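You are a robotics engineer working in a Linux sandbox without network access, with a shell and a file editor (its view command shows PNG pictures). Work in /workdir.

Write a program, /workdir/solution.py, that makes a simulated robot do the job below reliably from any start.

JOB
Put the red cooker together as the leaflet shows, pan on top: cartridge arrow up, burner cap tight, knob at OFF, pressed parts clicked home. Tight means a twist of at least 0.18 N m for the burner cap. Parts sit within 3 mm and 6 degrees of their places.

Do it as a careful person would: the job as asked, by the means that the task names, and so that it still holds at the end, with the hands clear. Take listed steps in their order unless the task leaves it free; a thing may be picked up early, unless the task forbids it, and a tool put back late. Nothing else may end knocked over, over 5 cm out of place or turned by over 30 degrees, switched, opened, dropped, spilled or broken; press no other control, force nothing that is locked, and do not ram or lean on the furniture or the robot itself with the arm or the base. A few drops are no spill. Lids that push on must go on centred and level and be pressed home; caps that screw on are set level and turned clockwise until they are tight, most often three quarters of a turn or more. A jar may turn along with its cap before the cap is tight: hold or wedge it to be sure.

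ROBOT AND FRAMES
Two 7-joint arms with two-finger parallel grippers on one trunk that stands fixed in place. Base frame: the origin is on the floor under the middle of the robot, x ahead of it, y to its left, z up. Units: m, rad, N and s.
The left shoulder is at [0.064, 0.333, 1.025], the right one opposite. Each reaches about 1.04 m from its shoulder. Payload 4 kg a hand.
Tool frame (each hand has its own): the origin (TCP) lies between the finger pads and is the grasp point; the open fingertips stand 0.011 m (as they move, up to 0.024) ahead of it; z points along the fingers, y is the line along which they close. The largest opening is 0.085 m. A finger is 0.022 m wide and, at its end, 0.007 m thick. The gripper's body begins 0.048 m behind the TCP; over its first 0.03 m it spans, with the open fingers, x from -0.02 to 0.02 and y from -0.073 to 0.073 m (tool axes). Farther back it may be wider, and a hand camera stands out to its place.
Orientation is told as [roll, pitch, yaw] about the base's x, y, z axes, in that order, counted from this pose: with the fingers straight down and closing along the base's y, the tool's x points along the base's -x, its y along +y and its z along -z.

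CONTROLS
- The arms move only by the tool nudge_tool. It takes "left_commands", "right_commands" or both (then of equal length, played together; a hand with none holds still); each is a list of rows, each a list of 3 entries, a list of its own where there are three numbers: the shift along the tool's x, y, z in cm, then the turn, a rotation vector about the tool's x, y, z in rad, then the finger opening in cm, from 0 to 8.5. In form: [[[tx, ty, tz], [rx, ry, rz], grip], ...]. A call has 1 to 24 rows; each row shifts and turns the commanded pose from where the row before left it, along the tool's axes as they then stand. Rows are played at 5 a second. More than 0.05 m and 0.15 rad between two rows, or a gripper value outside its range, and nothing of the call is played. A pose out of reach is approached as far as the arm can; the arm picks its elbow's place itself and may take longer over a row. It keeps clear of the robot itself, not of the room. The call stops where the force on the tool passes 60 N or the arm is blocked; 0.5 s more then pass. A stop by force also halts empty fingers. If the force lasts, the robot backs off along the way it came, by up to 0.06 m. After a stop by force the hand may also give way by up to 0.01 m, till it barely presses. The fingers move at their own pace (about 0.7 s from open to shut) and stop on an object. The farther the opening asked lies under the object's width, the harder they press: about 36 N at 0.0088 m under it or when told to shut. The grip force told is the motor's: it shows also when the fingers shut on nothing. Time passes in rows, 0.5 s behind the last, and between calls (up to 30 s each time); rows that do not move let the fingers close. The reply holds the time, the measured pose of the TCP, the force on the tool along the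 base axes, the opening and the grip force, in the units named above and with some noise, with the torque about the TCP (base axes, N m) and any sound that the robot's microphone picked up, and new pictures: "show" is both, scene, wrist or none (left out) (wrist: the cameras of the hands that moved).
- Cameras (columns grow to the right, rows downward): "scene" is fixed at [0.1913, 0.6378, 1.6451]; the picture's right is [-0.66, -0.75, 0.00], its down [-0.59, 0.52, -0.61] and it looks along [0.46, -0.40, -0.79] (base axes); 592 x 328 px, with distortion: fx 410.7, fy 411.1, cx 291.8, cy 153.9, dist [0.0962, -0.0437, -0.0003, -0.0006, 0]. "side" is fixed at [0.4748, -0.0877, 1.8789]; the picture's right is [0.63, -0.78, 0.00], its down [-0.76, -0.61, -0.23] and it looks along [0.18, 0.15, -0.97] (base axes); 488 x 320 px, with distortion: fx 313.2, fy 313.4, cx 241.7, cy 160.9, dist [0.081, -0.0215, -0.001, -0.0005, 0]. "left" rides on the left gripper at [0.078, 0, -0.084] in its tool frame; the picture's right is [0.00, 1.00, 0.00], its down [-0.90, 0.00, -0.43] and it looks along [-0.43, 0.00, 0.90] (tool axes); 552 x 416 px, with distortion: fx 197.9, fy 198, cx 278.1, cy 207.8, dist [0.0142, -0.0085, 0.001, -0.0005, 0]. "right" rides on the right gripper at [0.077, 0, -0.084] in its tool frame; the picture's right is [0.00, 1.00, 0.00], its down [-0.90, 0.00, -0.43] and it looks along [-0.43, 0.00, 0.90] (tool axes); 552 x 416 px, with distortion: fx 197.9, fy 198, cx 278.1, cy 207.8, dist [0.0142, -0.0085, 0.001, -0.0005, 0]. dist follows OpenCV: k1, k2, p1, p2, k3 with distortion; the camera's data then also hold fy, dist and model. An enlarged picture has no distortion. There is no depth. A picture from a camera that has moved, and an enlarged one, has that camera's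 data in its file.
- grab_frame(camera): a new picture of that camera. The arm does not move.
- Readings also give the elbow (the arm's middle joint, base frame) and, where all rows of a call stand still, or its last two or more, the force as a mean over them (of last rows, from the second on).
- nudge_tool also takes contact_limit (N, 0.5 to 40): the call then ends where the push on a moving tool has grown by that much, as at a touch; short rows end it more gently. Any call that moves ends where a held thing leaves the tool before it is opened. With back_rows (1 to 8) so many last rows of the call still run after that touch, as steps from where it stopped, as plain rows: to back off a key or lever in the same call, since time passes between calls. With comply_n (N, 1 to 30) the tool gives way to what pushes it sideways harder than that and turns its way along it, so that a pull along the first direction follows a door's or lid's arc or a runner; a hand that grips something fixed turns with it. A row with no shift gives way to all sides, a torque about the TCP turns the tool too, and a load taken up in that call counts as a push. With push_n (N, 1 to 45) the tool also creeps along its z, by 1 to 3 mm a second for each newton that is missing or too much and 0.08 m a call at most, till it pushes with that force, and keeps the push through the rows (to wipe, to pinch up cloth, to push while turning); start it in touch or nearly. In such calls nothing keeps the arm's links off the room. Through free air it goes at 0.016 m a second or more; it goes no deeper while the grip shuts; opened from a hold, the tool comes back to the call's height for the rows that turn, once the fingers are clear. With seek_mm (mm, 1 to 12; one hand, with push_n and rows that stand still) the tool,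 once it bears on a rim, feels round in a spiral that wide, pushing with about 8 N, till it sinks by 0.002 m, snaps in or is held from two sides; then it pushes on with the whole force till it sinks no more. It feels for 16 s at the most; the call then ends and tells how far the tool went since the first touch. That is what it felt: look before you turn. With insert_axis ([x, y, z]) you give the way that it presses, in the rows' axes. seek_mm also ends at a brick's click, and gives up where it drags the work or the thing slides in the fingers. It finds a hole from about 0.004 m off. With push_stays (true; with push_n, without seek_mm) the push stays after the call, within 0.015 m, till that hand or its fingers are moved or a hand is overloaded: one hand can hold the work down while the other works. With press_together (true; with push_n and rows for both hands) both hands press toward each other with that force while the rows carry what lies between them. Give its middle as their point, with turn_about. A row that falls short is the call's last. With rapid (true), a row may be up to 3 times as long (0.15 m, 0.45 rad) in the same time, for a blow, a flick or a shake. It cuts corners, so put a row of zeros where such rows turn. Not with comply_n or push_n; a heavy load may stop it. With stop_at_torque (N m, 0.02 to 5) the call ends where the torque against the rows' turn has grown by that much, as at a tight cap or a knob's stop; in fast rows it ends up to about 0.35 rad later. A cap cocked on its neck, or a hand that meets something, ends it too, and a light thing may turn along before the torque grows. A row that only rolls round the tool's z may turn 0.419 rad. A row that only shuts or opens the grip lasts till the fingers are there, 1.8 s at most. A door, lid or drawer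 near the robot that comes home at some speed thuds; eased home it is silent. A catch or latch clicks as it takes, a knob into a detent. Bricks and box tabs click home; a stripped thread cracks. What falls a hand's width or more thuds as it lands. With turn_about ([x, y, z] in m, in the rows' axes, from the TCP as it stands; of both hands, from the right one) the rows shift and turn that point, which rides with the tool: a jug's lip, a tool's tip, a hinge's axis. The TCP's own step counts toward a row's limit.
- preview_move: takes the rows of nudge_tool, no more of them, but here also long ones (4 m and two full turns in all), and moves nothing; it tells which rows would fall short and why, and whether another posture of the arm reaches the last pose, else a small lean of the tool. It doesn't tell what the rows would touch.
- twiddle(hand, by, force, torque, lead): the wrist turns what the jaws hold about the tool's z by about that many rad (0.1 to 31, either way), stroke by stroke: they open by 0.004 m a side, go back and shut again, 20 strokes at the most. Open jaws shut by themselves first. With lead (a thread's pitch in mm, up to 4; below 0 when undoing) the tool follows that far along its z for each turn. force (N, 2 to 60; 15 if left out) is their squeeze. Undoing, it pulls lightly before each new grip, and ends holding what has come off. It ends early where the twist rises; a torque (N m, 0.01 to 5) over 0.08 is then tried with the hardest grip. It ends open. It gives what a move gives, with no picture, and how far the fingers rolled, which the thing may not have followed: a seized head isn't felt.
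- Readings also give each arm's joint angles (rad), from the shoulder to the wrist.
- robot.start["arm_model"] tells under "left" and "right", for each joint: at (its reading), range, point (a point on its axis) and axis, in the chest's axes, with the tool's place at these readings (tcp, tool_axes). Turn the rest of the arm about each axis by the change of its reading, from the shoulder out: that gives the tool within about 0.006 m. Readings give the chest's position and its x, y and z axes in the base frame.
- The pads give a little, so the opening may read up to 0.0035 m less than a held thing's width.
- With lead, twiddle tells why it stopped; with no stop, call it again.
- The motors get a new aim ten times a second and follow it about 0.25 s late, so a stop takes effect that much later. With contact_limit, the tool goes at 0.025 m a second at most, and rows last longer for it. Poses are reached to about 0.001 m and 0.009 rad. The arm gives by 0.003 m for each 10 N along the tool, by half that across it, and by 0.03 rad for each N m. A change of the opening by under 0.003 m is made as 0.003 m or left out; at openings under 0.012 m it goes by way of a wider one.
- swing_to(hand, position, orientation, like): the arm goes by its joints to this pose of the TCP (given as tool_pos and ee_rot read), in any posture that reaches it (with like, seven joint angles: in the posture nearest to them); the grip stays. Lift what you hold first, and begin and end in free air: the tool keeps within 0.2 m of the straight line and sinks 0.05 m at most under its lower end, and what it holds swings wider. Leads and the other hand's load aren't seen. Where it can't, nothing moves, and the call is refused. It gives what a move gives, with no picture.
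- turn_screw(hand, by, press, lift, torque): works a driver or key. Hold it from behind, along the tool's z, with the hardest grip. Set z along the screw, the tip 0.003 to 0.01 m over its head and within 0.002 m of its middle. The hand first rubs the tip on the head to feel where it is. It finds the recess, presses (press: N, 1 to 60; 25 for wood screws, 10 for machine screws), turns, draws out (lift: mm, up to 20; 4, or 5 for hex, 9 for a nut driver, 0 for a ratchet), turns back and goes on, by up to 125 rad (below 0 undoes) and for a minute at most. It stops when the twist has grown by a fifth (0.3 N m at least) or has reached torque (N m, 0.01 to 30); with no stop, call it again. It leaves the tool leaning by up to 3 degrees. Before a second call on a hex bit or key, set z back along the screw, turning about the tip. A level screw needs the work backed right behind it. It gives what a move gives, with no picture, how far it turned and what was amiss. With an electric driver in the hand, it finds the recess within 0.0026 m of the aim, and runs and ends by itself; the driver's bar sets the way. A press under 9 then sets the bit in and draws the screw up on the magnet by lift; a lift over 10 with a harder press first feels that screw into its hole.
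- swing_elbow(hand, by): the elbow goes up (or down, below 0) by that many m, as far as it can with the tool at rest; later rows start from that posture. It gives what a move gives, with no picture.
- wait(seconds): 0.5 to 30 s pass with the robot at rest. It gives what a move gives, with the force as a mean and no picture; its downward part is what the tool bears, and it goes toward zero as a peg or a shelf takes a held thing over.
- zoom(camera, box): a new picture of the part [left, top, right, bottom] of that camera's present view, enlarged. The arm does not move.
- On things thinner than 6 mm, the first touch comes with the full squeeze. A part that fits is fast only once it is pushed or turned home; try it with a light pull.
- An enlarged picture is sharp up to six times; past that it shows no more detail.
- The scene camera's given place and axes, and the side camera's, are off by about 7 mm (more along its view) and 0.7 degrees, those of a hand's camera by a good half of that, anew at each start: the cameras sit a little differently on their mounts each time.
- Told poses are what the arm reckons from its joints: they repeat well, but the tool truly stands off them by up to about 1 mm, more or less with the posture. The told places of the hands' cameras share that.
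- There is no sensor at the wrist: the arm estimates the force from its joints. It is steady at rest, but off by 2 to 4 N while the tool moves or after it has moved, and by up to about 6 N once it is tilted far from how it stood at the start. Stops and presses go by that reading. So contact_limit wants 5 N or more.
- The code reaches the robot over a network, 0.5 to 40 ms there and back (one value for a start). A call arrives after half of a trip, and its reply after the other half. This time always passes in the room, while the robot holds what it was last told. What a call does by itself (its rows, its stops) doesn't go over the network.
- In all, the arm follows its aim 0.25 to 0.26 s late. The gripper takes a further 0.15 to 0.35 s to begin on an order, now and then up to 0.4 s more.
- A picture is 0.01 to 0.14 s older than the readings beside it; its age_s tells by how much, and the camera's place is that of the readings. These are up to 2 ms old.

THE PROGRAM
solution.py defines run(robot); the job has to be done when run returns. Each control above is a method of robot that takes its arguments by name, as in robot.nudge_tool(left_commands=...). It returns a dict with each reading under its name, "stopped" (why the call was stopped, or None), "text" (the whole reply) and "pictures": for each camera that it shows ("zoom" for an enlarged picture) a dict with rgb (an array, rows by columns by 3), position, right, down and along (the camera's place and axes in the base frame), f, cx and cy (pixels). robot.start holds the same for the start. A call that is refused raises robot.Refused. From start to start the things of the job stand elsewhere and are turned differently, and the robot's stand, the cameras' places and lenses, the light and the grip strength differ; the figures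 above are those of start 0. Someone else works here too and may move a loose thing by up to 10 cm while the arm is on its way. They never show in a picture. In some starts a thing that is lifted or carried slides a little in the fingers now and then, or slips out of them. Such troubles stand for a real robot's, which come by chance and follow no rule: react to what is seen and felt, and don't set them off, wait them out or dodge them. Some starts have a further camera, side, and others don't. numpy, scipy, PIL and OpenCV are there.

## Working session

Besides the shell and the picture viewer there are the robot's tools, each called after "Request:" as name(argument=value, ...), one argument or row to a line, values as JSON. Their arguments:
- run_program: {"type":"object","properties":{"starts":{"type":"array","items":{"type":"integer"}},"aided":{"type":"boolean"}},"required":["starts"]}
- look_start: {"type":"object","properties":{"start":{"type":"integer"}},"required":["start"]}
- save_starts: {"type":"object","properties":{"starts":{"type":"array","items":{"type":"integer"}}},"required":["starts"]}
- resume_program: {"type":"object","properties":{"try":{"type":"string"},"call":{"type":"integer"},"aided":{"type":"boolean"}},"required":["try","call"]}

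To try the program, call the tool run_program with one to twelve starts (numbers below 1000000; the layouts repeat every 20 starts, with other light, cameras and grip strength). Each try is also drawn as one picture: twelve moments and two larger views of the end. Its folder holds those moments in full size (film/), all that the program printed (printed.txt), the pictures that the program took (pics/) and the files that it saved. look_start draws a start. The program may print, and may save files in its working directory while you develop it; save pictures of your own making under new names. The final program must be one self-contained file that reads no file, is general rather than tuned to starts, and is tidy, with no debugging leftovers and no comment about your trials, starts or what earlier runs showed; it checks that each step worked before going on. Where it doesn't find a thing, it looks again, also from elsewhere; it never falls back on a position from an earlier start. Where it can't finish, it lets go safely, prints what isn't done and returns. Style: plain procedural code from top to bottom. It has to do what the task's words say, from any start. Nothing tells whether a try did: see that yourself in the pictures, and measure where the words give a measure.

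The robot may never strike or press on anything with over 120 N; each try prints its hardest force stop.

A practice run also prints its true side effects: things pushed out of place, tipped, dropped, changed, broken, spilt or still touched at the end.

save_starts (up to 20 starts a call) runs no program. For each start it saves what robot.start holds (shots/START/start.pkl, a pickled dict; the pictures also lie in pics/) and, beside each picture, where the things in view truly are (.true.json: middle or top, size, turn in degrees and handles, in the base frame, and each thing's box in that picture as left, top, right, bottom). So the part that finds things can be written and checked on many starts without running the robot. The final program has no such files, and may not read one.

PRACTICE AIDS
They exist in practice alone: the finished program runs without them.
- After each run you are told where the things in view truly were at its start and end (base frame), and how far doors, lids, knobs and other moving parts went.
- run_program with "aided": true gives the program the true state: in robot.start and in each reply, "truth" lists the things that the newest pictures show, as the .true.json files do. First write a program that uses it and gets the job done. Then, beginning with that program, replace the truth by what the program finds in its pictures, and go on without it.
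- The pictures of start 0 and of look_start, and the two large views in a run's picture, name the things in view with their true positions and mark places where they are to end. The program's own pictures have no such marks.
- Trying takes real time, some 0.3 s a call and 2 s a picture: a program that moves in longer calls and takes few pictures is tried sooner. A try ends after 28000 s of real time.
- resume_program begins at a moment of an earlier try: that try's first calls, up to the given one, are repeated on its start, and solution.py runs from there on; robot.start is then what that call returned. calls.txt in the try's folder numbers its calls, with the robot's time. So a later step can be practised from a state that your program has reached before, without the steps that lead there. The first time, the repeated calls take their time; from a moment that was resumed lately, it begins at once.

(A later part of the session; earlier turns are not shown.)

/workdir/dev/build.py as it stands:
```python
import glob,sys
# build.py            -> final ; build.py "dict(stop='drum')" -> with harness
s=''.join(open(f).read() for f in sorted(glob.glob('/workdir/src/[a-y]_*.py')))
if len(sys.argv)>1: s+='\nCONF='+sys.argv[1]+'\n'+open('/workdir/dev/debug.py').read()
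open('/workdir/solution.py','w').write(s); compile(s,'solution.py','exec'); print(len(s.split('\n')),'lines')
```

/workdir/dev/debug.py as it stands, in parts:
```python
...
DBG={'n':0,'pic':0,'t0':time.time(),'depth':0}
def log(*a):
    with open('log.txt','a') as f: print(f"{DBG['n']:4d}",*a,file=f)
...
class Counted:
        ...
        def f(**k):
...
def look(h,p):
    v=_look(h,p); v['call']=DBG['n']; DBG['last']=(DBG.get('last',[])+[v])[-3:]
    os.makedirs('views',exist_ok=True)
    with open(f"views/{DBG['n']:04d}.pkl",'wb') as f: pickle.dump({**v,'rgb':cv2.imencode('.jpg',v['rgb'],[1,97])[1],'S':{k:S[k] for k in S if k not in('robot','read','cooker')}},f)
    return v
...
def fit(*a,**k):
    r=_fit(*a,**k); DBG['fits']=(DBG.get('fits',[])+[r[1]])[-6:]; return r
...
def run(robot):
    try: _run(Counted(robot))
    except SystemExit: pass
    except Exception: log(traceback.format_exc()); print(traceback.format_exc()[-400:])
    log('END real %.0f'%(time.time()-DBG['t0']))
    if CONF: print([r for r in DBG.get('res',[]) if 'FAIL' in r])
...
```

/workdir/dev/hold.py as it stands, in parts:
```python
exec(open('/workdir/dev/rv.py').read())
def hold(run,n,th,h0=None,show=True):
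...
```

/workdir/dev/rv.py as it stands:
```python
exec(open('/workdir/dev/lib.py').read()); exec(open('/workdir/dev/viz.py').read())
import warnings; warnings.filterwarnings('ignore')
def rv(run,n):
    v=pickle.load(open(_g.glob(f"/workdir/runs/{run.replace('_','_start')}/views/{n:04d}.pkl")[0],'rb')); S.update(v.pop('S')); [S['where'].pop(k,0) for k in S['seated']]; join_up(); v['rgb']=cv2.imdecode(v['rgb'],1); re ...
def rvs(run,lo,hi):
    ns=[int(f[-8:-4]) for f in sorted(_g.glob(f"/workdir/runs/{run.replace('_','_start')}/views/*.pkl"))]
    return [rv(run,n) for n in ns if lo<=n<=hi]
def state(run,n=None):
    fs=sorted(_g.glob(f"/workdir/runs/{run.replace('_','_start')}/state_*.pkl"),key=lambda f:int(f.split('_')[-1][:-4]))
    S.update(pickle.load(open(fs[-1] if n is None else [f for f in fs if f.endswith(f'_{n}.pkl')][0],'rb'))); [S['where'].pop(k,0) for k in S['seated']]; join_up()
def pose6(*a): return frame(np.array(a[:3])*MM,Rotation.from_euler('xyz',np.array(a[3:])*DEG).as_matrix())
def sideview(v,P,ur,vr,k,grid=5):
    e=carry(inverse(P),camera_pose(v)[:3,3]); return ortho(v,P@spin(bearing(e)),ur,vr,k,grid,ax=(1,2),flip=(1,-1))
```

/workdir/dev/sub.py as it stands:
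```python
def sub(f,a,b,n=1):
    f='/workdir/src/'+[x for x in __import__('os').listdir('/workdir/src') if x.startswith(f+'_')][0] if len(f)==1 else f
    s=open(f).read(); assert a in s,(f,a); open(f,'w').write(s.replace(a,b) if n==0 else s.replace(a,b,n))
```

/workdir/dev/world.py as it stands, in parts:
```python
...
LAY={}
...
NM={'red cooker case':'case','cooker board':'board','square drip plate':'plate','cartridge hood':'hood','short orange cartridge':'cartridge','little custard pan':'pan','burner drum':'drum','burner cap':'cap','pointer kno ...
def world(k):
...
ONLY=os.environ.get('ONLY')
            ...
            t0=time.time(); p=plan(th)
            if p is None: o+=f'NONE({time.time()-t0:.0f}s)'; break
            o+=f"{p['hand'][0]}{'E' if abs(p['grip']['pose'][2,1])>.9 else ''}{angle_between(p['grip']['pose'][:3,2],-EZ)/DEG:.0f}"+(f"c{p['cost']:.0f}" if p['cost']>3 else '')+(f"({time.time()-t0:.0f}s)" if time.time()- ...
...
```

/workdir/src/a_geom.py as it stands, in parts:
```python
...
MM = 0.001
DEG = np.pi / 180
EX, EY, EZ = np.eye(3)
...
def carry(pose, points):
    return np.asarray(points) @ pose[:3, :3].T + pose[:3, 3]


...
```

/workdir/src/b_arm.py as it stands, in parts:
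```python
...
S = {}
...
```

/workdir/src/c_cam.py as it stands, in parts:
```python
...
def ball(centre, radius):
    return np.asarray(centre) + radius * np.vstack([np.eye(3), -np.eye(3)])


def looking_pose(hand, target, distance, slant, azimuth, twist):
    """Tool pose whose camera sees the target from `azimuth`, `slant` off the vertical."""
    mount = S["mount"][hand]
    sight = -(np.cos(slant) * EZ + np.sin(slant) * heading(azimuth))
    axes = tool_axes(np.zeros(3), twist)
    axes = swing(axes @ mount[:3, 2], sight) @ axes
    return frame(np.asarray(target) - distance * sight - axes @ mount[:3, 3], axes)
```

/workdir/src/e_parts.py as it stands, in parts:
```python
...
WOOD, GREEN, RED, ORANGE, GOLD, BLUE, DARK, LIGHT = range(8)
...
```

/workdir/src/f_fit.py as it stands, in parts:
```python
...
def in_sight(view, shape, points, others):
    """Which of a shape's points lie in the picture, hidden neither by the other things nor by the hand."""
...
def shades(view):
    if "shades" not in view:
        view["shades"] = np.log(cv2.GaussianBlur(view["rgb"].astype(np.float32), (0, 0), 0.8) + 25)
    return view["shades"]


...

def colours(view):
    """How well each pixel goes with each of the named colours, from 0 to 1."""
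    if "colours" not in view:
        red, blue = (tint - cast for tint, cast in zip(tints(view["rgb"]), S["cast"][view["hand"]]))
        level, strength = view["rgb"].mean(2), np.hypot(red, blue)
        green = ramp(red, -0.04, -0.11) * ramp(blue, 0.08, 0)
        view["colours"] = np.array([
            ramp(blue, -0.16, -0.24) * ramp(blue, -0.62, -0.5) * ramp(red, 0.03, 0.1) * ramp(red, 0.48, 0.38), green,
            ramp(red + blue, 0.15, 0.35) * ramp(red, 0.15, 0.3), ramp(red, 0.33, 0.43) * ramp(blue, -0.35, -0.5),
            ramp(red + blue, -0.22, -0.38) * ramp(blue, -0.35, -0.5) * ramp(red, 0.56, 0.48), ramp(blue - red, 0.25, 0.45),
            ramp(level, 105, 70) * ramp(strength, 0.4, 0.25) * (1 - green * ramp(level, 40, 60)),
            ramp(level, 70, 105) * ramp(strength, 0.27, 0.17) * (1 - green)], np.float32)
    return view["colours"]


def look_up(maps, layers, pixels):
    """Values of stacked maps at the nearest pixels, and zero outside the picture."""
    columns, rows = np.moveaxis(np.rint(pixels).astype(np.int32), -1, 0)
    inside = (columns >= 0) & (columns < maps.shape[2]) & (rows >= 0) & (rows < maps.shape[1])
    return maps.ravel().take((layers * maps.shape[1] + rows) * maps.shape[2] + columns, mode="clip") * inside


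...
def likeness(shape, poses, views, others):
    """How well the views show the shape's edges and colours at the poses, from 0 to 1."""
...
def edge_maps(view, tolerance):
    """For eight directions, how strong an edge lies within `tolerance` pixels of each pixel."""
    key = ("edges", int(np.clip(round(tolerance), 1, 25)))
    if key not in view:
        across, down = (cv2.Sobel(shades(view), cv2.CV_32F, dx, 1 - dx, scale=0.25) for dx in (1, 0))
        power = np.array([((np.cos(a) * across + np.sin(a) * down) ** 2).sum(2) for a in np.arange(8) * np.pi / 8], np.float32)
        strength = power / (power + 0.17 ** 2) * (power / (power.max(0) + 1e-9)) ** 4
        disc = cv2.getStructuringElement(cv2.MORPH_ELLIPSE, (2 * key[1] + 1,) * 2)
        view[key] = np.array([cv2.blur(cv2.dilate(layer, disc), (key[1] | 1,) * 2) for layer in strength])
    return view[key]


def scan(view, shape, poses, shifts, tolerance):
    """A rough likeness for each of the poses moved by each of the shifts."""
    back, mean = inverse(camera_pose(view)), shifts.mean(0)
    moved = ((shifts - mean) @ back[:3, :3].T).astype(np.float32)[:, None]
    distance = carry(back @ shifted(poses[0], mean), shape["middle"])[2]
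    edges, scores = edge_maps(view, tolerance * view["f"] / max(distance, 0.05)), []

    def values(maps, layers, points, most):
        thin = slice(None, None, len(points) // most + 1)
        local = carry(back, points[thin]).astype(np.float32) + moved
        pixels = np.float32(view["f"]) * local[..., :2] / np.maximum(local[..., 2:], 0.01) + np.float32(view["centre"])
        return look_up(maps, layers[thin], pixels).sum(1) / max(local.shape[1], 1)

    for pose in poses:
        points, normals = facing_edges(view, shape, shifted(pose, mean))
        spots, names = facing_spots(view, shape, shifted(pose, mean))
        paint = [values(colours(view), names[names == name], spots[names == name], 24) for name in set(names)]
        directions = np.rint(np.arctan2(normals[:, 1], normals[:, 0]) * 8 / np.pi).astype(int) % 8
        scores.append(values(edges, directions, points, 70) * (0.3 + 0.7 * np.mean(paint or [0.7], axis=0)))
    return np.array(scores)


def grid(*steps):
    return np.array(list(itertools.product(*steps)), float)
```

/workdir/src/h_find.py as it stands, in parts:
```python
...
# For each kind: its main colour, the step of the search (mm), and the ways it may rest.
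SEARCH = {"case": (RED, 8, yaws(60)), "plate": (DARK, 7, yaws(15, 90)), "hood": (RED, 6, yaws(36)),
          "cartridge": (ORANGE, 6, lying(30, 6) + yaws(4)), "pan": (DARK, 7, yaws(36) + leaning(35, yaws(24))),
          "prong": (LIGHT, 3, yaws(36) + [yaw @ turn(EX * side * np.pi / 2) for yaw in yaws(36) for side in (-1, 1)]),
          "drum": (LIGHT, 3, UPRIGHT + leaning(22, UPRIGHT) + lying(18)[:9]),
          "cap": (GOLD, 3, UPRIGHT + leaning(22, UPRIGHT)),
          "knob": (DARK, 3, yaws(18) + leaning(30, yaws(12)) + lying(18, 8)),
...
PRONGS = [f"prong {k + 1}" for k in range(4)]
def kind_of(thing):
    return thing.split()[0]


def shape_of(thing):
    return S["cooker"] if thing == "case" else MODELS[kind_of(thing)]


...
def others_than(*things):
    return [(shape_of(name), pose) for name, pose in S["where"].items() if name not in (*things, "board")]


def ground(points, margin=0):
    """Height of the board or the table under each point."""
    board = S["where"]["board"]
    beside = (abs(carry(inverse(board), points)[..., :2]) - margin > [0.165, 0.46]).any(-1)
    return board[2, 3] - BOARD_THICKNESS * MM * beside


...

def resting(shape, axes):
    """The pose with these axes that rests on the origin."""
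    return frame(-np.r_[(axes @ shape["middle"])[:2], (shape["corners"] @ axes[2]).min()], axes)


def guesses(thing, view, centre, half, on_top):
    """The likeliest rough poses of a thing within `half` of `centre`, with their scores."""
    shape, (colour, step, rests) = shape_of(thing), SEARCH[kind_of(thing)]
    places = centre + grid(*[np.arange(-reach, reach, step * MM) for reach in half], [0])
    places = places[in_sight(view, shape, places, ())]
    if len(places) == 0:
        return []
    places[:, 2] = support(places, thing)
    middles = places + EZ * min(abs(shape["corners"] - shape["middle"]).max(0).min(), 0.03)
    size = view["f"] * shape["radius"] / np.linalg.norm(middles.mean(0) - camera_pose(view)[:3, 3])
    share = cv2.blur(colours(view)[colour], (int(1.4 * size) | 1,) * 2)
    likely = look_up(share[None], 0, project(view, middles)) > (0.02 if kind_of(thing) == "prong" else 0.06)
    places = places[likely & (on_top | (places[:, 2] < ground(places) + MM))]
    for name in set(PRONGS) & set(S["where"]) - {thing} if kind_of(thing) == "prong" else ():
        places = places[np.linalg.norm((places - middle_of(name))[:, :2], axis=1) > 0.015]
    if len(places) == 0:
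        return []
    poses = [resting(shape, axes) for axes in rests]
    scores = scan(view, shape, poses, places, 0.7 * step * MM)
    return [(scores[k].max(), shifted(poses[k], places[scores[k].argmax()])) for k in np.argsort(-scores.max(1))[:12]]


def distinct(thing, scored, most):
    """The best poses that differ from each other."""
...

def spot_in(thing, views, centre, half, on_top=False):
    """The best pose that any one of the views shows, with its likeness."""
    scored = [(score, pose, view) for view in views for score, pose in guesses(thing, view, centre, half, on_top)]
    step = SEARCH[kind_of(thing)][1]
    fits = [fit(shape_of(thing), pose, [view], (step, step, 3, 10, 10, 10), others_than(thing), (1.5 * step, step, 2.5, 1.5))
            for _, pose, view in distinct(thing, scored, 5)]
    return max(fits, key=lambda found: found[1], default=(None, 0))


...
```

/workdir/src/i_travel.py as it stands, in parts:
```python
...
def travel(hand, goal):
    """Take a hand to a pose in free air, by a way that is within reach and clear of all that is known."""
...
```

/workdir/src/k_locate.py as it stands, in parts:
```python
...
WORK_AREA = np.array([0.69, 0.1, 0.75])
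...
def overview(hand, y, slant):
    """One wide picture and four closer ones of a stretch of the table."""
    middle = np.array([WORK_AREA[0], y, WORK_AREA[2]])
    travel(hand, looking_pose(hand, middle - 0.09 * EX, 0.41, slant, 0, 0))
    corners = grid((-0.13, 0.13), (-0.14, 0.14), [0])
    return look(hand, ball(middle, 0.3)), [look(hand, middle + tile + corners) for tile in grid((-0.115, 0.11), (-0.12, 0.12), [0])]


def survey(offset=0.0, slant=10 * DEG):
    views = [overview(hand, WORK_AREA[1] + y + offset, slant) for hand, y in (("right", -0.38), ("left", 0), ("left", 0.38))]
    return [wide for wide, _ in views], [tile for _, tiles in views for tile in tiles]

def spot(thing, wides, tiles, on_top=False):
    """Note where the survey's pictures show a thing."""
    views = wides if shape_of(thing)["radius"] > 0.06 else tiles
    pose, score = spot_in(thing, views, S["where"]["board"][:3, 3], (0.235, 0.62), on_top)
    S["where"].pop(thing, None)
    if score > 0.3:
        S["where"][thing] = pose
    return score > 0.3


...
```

```bash
cd /workdir && python3 - <<'EOF'
exec(open('/workdir/dev/sub.py').read())
sub('k','''    """One wide picture and four closer ones of a stretch of the table."""
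    middle = np.array([WORK_AREA[0], y, WORK_AREA[2]])
    travel(hand, looking_pose(hand, middle - 0.09 * EX, 0.41, slant, 0, 0))
    corners = grid((-0.13, 0.13), (-0.14, 0.14), [0])
    return look(hand, ball(middle, 0.3)), [look(hand, middle + tile + corners) for tile in grid((-0.115, 0.11), (-0.12, 0.12), [0])]


def survey(offset=0.0, slant=10 * DEG):
    views = [overview(hand, WORK_AREA[1] + y + offset, slant) for hand, y in (("right", -0.38), ("left", 0), ("left", 0.38))]
''','''    """One wide picture and three closer ones of a stretch of the table."""
    middle = np.array([WORK_AREA[0], y, WORK_AREA[2]])
    travel(hand, looking_pose(hand, middle - 0.145 * EX, 0.42, slant, 0, 0))
    corners = grid((-0.105, 0.105), (-0.14, 0.14), [0])
    return look(hand, ball(middle, 0.3)), [look(hand, middle + x * EX + corners) for x in (-0.16, 0, 0.16)]


def survey(offset=0.0, slant=6 * DEG):
    stops = (("right", -0.42), ("right", -0.21), ("left", 0), ("left", 0.21), ("left", 0.42))
    views = [overview(hand, WORK_AREA[1] + y + offset, slant) for hand, y in stops]
''')
sub('h','''SEARCH = {"case": (RED, 8''','''SEARCH = {"case": (RED, 8''')
sub('h','"pan": (DARK, 7,','"pan": ([DARK, LIGHT], 7,')
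sub('h','share = cv2.blur(colours(view)[colour], (int(1.4 * size) | 1,) * 2)','share = cv2.blur(colours(view)[np.ravel(colour)].sum(0), (int(1.4 * size) | 1,) * 2)')
sub('h','''    places = places[likely & (on_top | (places[:, 2] < ground(places) + MM))]
''','''    places = places[likely & (on_top | ~taken(places, thing))]
''')
sub('h','''def resting(''','''def taken(points, thing):
    """Which points lie within the outlines of the other known things, seen from above."""
    inside = np.zeros(len(points), bool)
    for name in set(S["where"]) - {thing, "board", "fixtures", "pan"}:
        sides = ConvexHull(carry(S["where"][name], shape_of(name)["corners"])[:, :2]).equations
        inside |= (points[:, :2] @ sides[:, :2].T + sides[:, 2] < 0).all(1)
    return inside


def resting(''')
sub('h','''def spot_in(thing, views, centre, half, on_top=False):
    """The best pose that any one of the views shows, with its likeness."""
    scored = [(score, pose, view) for view in views for score, pose in guesses(thing, view, centre, half, on_top)]
    step = SEARCH[kind_of(thing)][1]
    fits = [fit(shape_of(thing), pose, [view], (step, step, 3, 10, 10, 10), others_than(thing), (1.5 * step, step, 2.5, 1.5))
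            for _, pose, view in distinct(thing, scored, 5)]
    return max(fits, key=lambda found: found[1], default=(None, 0))
''','''def spot_in(thing, views, centre, half, on_top=False, witnesses=()):
    """The best pose that one of the views suggests and the witnesses bear out, with its likeness."""
    scored = [(score, pose, view) for view in views for score, pose in guesses(thing, view, centre, half, on_top)]
    shape, others, step, fits = shape_of(thing), others_than(thing), SEARCH[kind_of(thing)][1], []
    for _, pose, view in distinct(thing, scored, 8):
        pose, _ = fit(shape, pose, [view], (step, step, 3, 10, 10, 10), others, (1.5 * step, step, 2.5))
        middle = carry(pose, [shape["middle"]])
        seeing = [other for other in witnesses or views if other["tool"] is not view["tool"]
                  and np.linalg.norm(other["tool"] - view["tool"]) > 0.05 and in_sight(other, shape, middle, others)[0]]
        seeing.sort(key=lambda other: np.linalg.norm(middle - other["tool"][:3, 3]))
        fits.append(fit(shape, pose, seeing[:2] + [view], (3, 3, 6, 8, 8, 8), others, (step, 2.5, 1.5)))
    return max(fits, key=lambda found: found[1], default=(None, 0))
''')
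sub('h','''other["tool"] is not view["tool"]
                  and np''','''np''')
sub('k','(0.235, 0.62), on_top)','(0.25, 0.66), on_top, wides)')
EOF
python3 dev/build.py "dict(stop='pin')"
```

```text
1759 lines
```

Request:
run_program(
  starts=[100,101,102,104,106,109,111,114,116,118],
)

```text
start 100: the program ran to its end; ended at 72 s after 46 calls; force stops 0; side effects: none; picture: runs/023_start100/film.png
truly, at the start (base frame, m): red cooker case middle [0.69, 0.113, 0.794], turned -91.0 degrees; burner drum middle [0.609, 0.588, 0.762], turned -18.0 degrees; square drip plate middle [0.792, 0.514, 0.759], turned 5.0 degrees; pan prong middle [0.823, 0.322, 0.777], turned -91.0 degrees; pan prong middle [0.778, 0.323, 0.777], turned -91.0 degrees; pan prong middle [0.733, 0.323, 0.777], turned -91.0 degrees; pan prong middle [0.688, 0.324, 0.777], turned -91.0 degrees; short orange cartridge middle [0.601, -0.143, 0.786], turned 179.0 degrees; cartridge hood middle [0.779, -0.125, 0.783], turned -97.0 degrees; little custard pan middle [0.716, -0.272, 0.801], turned 179.0 degrees; spark pin middle [0.533, 0.073, 0.758], turned -138.0 degrees; burner cap middle [0.585, 0.455, 0.76], turned -91.0 degrees; pointer knob middle [0.569, 0.38, 0.766], turned -41.0 degrees; lever grip middle [0.493, 0.235, 0.749], turned -134.0 degrees; cooker board middle [0.69, 0.118, 0.763], turned -91.0 degrees
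truly, at the end (base frame, m): red cooker case middle [0.69, 0.113, 0.794], turned -91.0 degrees; burner drum middle [0.609, 0.588, 0.762], turned -18.0 degrees; square drip plate middle [0.792, 0.514, 0.759], turned 5.0 degrees; pan prong middle [0.823, 0.322, 0.777], turned -91.0 degrees; pan prong middle [0.778, 0.323, 0.777], turned -91.0 degrees; pan prong middle [0.733, 0.323, 0.777], turned -91.0 degrees; pan prong middle [0.688, 0.324, 0.777], turned -91.0 degrees; short orange cartridge middle [0.601, -0.143, 0.786], turned 179.0 degrees; cartridge hood middle [0.779, -0.125, 0.783], turned -97.0 degrees; little custard pan middle [0.716, -0.272, 0.801], turned 179.0 degrees; spark pin middle [0.533, 0.073, 0.758], turned -138.0 degrees; burner cap middle [0.585, 0.455, 0.76], turned -91.0 degrees; pointer knob middle [0.569, 0.38, 0.766], turned -41.0 degrees; lever grip middle [0.493, 0.235, 0.749], turned -134.0 degrees; cooker board middle [0.69, 0.118, 0.763], turned -91.0 degrees; cooker leaflet middle [1.009, 0.114, 0.873], turned -85.0 degrees
[]

start 101: the simulator could not run this start; take another

start 102: the simulator could not run this start; take another

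start 104: the simulator could not run this start; take another

start 106: the simulator could not run this start; take another

start 109: the simulator could not run this start; take another

start 111: the simulator could not run this start; take another

start 114: the simulator could not run this start; take another

start 116: the simulator could not run this start; take another

start 118: the program did not end by itself; ended at 72 s after 47 calls; force stops 0; side effects: none; picture: runs/023_start118/film.png
truly, at the start (base frame, m): red cooker case middle [0.672, 0.046, 0.794], turned -91.0 degrees; burner drum middle [0.599, 0.465, 0.765], turned -10.0 degrees; square drip plate middle [0.778, 0.498, 0.759], turned -7.0 degrees; pan prong middle [0.806, 0.254, 0.777], turned -91.0 degrees; pan prong middle [0.761, 0.255, 0.777], turned -91.0 degrees; pan prong middle [0.716, 0.256, 0.777], turned -91.0 degrees; pan prong middle [0.671, 0.257, 0.777], turned -91.0 degrees; short orange cartridge middle [0.581, -0.21, 0.786], turned 179.0 degrees; cartridge hood middle [0.742, -0.196, 0.783], turned 89.0 degrees; little custard pan middle [0.796, -0.401, 0.801], turned -1.0 degrees; spark pin middle [0.561, 0.251, 0.758], turned 158.0 degrees; burner cap middle [0.508, 0.373, 0.759], turned -80.0 degrees; pointer knob middle [0.602, 0.293, 0.766], turned 62.0 degrees; lever grip middle [0.487, 0.204, 0.749], turned -167.0 degrees; cooker board middle [0.672, 0.051, 0.763], turned -91.0 degrees
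truly, at the end (base frame, m): red cooker case middle [0.672, 0.046, 0.794], turned -91.0 degrees; burner drum middle [0.599, 0.465, 0.765], turned -10.0 degrees; square drip plate middle [0.778, 0.498, 0.759], turned -7.0 degrees; pan prong middle [0.806, 0.254, 0.777], turned -91.0 degrees; pan prong middle [0.761, 0.255, 0.777], turned -91.0 degrees; pan prong middle [0.716, 0.256, 0.777], turned -91.0 degrees; pan prong middle [0.671, 0.257, 0.777], turned -91.0 degrees; short orange cartridge middle [0.581, -0.21, 0.786], turned 179.0 degrees; cartridge hood middle [0.742, -0.196, 0.783], turned 89.0 degrees; little custard pan middle [0.796, -0.401, 0.801], turned -1.0 degrees; spark pin middle [0.561, 0.251, 0.758], turned 158.0 degrees; burner cap middle [0.508, 0.373, 0.759], turned -80.0 degrees; pointer knob middle [0.602, 0.293, 0.766], turned 62.0 degrees; lever grip middle [0.487, 0.204, 0.749], turned -167.0 degrees; cooker board middle [0.672, 0.051, 0.763], turned -91.0 degrees; cooker leaflet middle [0.989, 0.025, 0.873], turned -86.0 degrees
```

```bash
cd /workdir && ls runs | tail -12; free -m; cat /sys/fs/cgroup/memory.max /sys/fs/cgroup/memory.peak 2>/dev/null; cat /sys/fs/cgroup/memory.events 2>/dev/null; df -h /workdir | tail -1; nproc; tail -3 runs/023_start118/log.txt runs/023_start118/printed.txt; cat runs/023_start100/log.txt
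```

```text
021_start11
022_start11
023_start100
023_start101
023_start102
023_start104
023_start106
023_start109
023_start111
023_start114
023_start116
023_start118
               total        used        free      shared  buff/cache   available
Mem:            3984         347        3605          13         252        3636
Swap:              0           0           0
/dev/vda        252G  2.5G   79G   4% /
2
  32 spot case 690.2 113.6 750.7 0.1 0.1 -0.8 0.76 10s
  39 mount left -0.4 -2.4 1.9 -0.0 -0.0 -0.1 case 690.0 113.4 751.2 -0.0 0.0 -0.8
  46 mount right 4.2 -1.3 -4.9 0.0 0.0 -0.1 case 690.6 112.3 752.0 -0.0 0.0 -0.8
  46 spot plate 792.1 514.0 751.7 -0.3 -0.6 5.4 0.6 2s
  46 spot hood 779.4 -125.2 751.1 -0.0 -0.0 -7.4 0.8 6s
  46 spot cartridge 602.6 -76.8 784.2 -51.5 -88.2 140.6 0.64 5s
  46 spot pan 770.5 -273.4 751.9 -0.1 -0.1 179.1 0.56 72s
  46 spot drum 609.6 583.6 749.1 -21.7 0.4 1.0 0.63 498s
  46 spot cap 584.3 454.9 753.1 3.8 3.9 9.8 0.69 6s
  46 spot knob 568.8 380.4 752.2 -0.7 -0.6 -130.0 0.54 47s
  46 spot lever 484.4 243.8 749.1 -178.5 -86.9 -46.2 0.62 6s
  46 spot pin 547.3 58.8 757.5 47.7 -89.0 -92.8 0.73 47s
  46 ===== stock call 46 t=72 real 768
  46 END real 768
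tail: option used in invalid context -- 3
```

```bash
cd /workdir && python3 - <<'EOF'
exec(open('/workdir/dev/sub.py').read())
sub('f','''    """How well each pixel goes with each of the named colours, from 0 to 1."""''','''    """How well each pixel goes with each of the named colours."""''')
sub('f','''        view["colours"] = np.array([
''','''        view["colours"] = as_bytes([
''')
sub('f','''* (1 - green)], np.float32)''','''* (1 - green)])''')
sub('f','''def colours(view):''','''def as_bytes(maps):
    return (255 * np.array(maps)).astype(np.uint8)


def colours(view):''')
sub('f','''"""Values of stacked maps at the nearest pixels, and zero outside the picture."""''','''"""Values (0 to 1) of stacked byte maps at the nearest pixels, and zero outside the picture."""''')
sub('f','''mode="clip") * inside''','''mode="clip") * inside / np.float32(255)''')
s=open('src/f_fit.py').read()
a=s.index('    key = ("edges"'); b=s.index('def scan(')
s=s[:a]+'''    reach = int(np.clip(round(tolerance), 1, 25))
    across, down = (cv2.Sobel(shades(view), cv2.CV_32F, dx, 1 - dx, scale=0.25) for dx in (1, 0))
    xx, xy, yy = (np.einsum("ijk,ijk->ij", a, b) for a, b in ((across, across), (across, down), (down, down)))
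    angles = np.arange(8, dtype=np.float32)[:, None, None] * np.float32(np.pi / 8)
    power = np.maximum(np.cos(angles) ** 2 * xx + np.sin(2 * angles) * xy + np.sin(angles) ** 2 * yy, 0)
    strength = as_bytes(power / (power + 0.17 ** 2) * np.square(np.square(power / (power.max(0) + 1e-9))))
    disc = cv2.getStructuringElement(cv2.MORPH_ELLIPSE, (2 * reach + 1,) * 2)
    return np.array([cv2.blur(cv2.dilate(layer, disc), (reach | 1,) * 2) for layer in strength])


'''+s[b:]
open('src/f_fit.py','w').write(s)
sub('h','colours(view)[np.ravel(colour)].sum(0)','colours(view)[np.ravel(colour)].max(0)')
sub('dev/debug.py',"log('END real %.0f'%(time.time()-DBG['t0']))","log('END real %.0f cpu %.0f mem %.0f'%(time.time()-DBG['t0'],time.process_time(),__import__('resource').getrusage(0).ru_maxrss/1e3))")
EOF
cat > dev/stock.py <<'EOF'
# offline replay of the survey: stock.py run...
__name__='x'
exec(open('/workdir/dev/rv.py').read()); exec(open('/workdir/dev/world.py').read().split('\n',2)[2])
def load(run):
    d=_g.glob('/workdir/runs/'+run.replace('_','_start'))[0]; n=min(int(f.split('_')[-1][:-4]) for f in _g.glob(d+'/state_*'))
    vs=rvs(run,0,n); state(run,n); W=S['where']; S['where']={k:W[k] for k in('board','fixtures','case',*PRONGS)}
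    return vs[:4],vs[4:24:4],[v for i,v in enumerate(vs[4:24]) if i%4],vs[24:]
def truth(run): return {NM[n]:(c,yaw,t) for n,c,yaw,t in LAY[int(run.split('_')[1])%20] if n in NM}
if sys.argv[0].endswith('stock.py'):
  for run in sys.argv[1:]:
    pads,wides,tiles,cv=load(run); T_=truth(run); o=f"{run} case {((S['where']['case'][:2,3]-T_['case'][0][:2])*1e3).round(1)}"
    for th in ("plate","hood","cartridge","pan","drum","cap","knob","lever","pin"):
        if ONLY and th not in ONLY:
            if th in('plate','hood','cartridge'): spot(th,wides,tiles)
            continue
        t0=time.time(); R=[]; f0=spot_in
        def spot_in(*a): R.append(f0(*a)); return R[-1]
        spot(th,wides,tiles); spot_in=f0; P,sc=R[-1]
        e=999 if P is None else np.linalg.norm(carry(P,shape_of(th)['middle'])-T_[th][0])*1e3
        o+=f" {th[:4]} {sc:.2f}"+(f" ERR{e:.0f}" if e>(14 if th=='pan' else 5) else '')+(f" {time.time()-t0:.0f}s" if time.time()-t0>4 else '')
    print(o,flush=True)
  print(__import__('resource').getrusage(0).ru_maxrss/1e3)
EOF
python3 dev/stock.py 023_100 023_118;  python3 dev/build.py "dict(stop='pin')"
```

```text
023_100 case [ 0.6 -0.7] plat 0.59 hood 0.78 cart 0.62 pan 0.55 14s drum 0.63 cap 0.67 knob 0.54 7s leve 0.61 pin 0.72
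1763 linesTraceback (most recent call last):
  File "/workdir/dev/stock.py", line 11, in <module>
    pads,wides,tiles,cv=load(run); T_=truth(run); o=f"{run} case {((S['where']['case'][:2,3]-T_['case'][0][:2])*1e3).round(1)}"
                        ~~~~^^^^^
  File "/workdir/dev/stock.py", line 5, in load
    d=_g.glob('/workdir/runs/'+run.replace('_','_start'))[0]; n=min(int(f.split('_')[-1][:-4]) for f in _g.glob(d+'/state_*'))
                                                                ~~~^^^^^^^^^^^^^^^^^^^^^^^^^^^^^^^^^^^^^^^^^^^^^^^^^^^^^^^^^^^
ValueError: min() iterable argument is empty
```

```bash
cd /workdir && ls && wc -l src/*.py dev/*.py
```

```text
dev
pics
runs
shots
solution.py
src
st
start0
v
    78 src/a_geom.py
   138 src/b_arm.py
    67 src/c_cam.py
   129 src/d_shape.py
   102 src/e_parts.py
   259 src/f_fit.py
    55 src/g_cal.py
   148 src/h_find.py
    94 src/i_travel.py
   198 src/j_plan.py
   138 src/k_locate.py
   218 src/l_handle.py
    40 src/y_run.py
    44 dev/ba.py
    39 dev/base.py
     5 dev/build.py
    43 dev/collect.py
    96 dev/debug.py
    11 dev/ds.py
     9 dev/ds2.py
    12 dev/hold.py
    49 dev/leaf.py
     9 dev/lib.py
    27 dev/mm.py
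    23 dev/mont.py
    12 dev/pics.py
    60 dev/refine.py
    13 dev/rv.py
    22 dev/stock.py
     3 dev/sub.py
    14 dev/t1.py
    24 dev/t2.py
    30 dev/t3.py
    49 dev/viz.py
    44 dev/world.py
  2302 total
```

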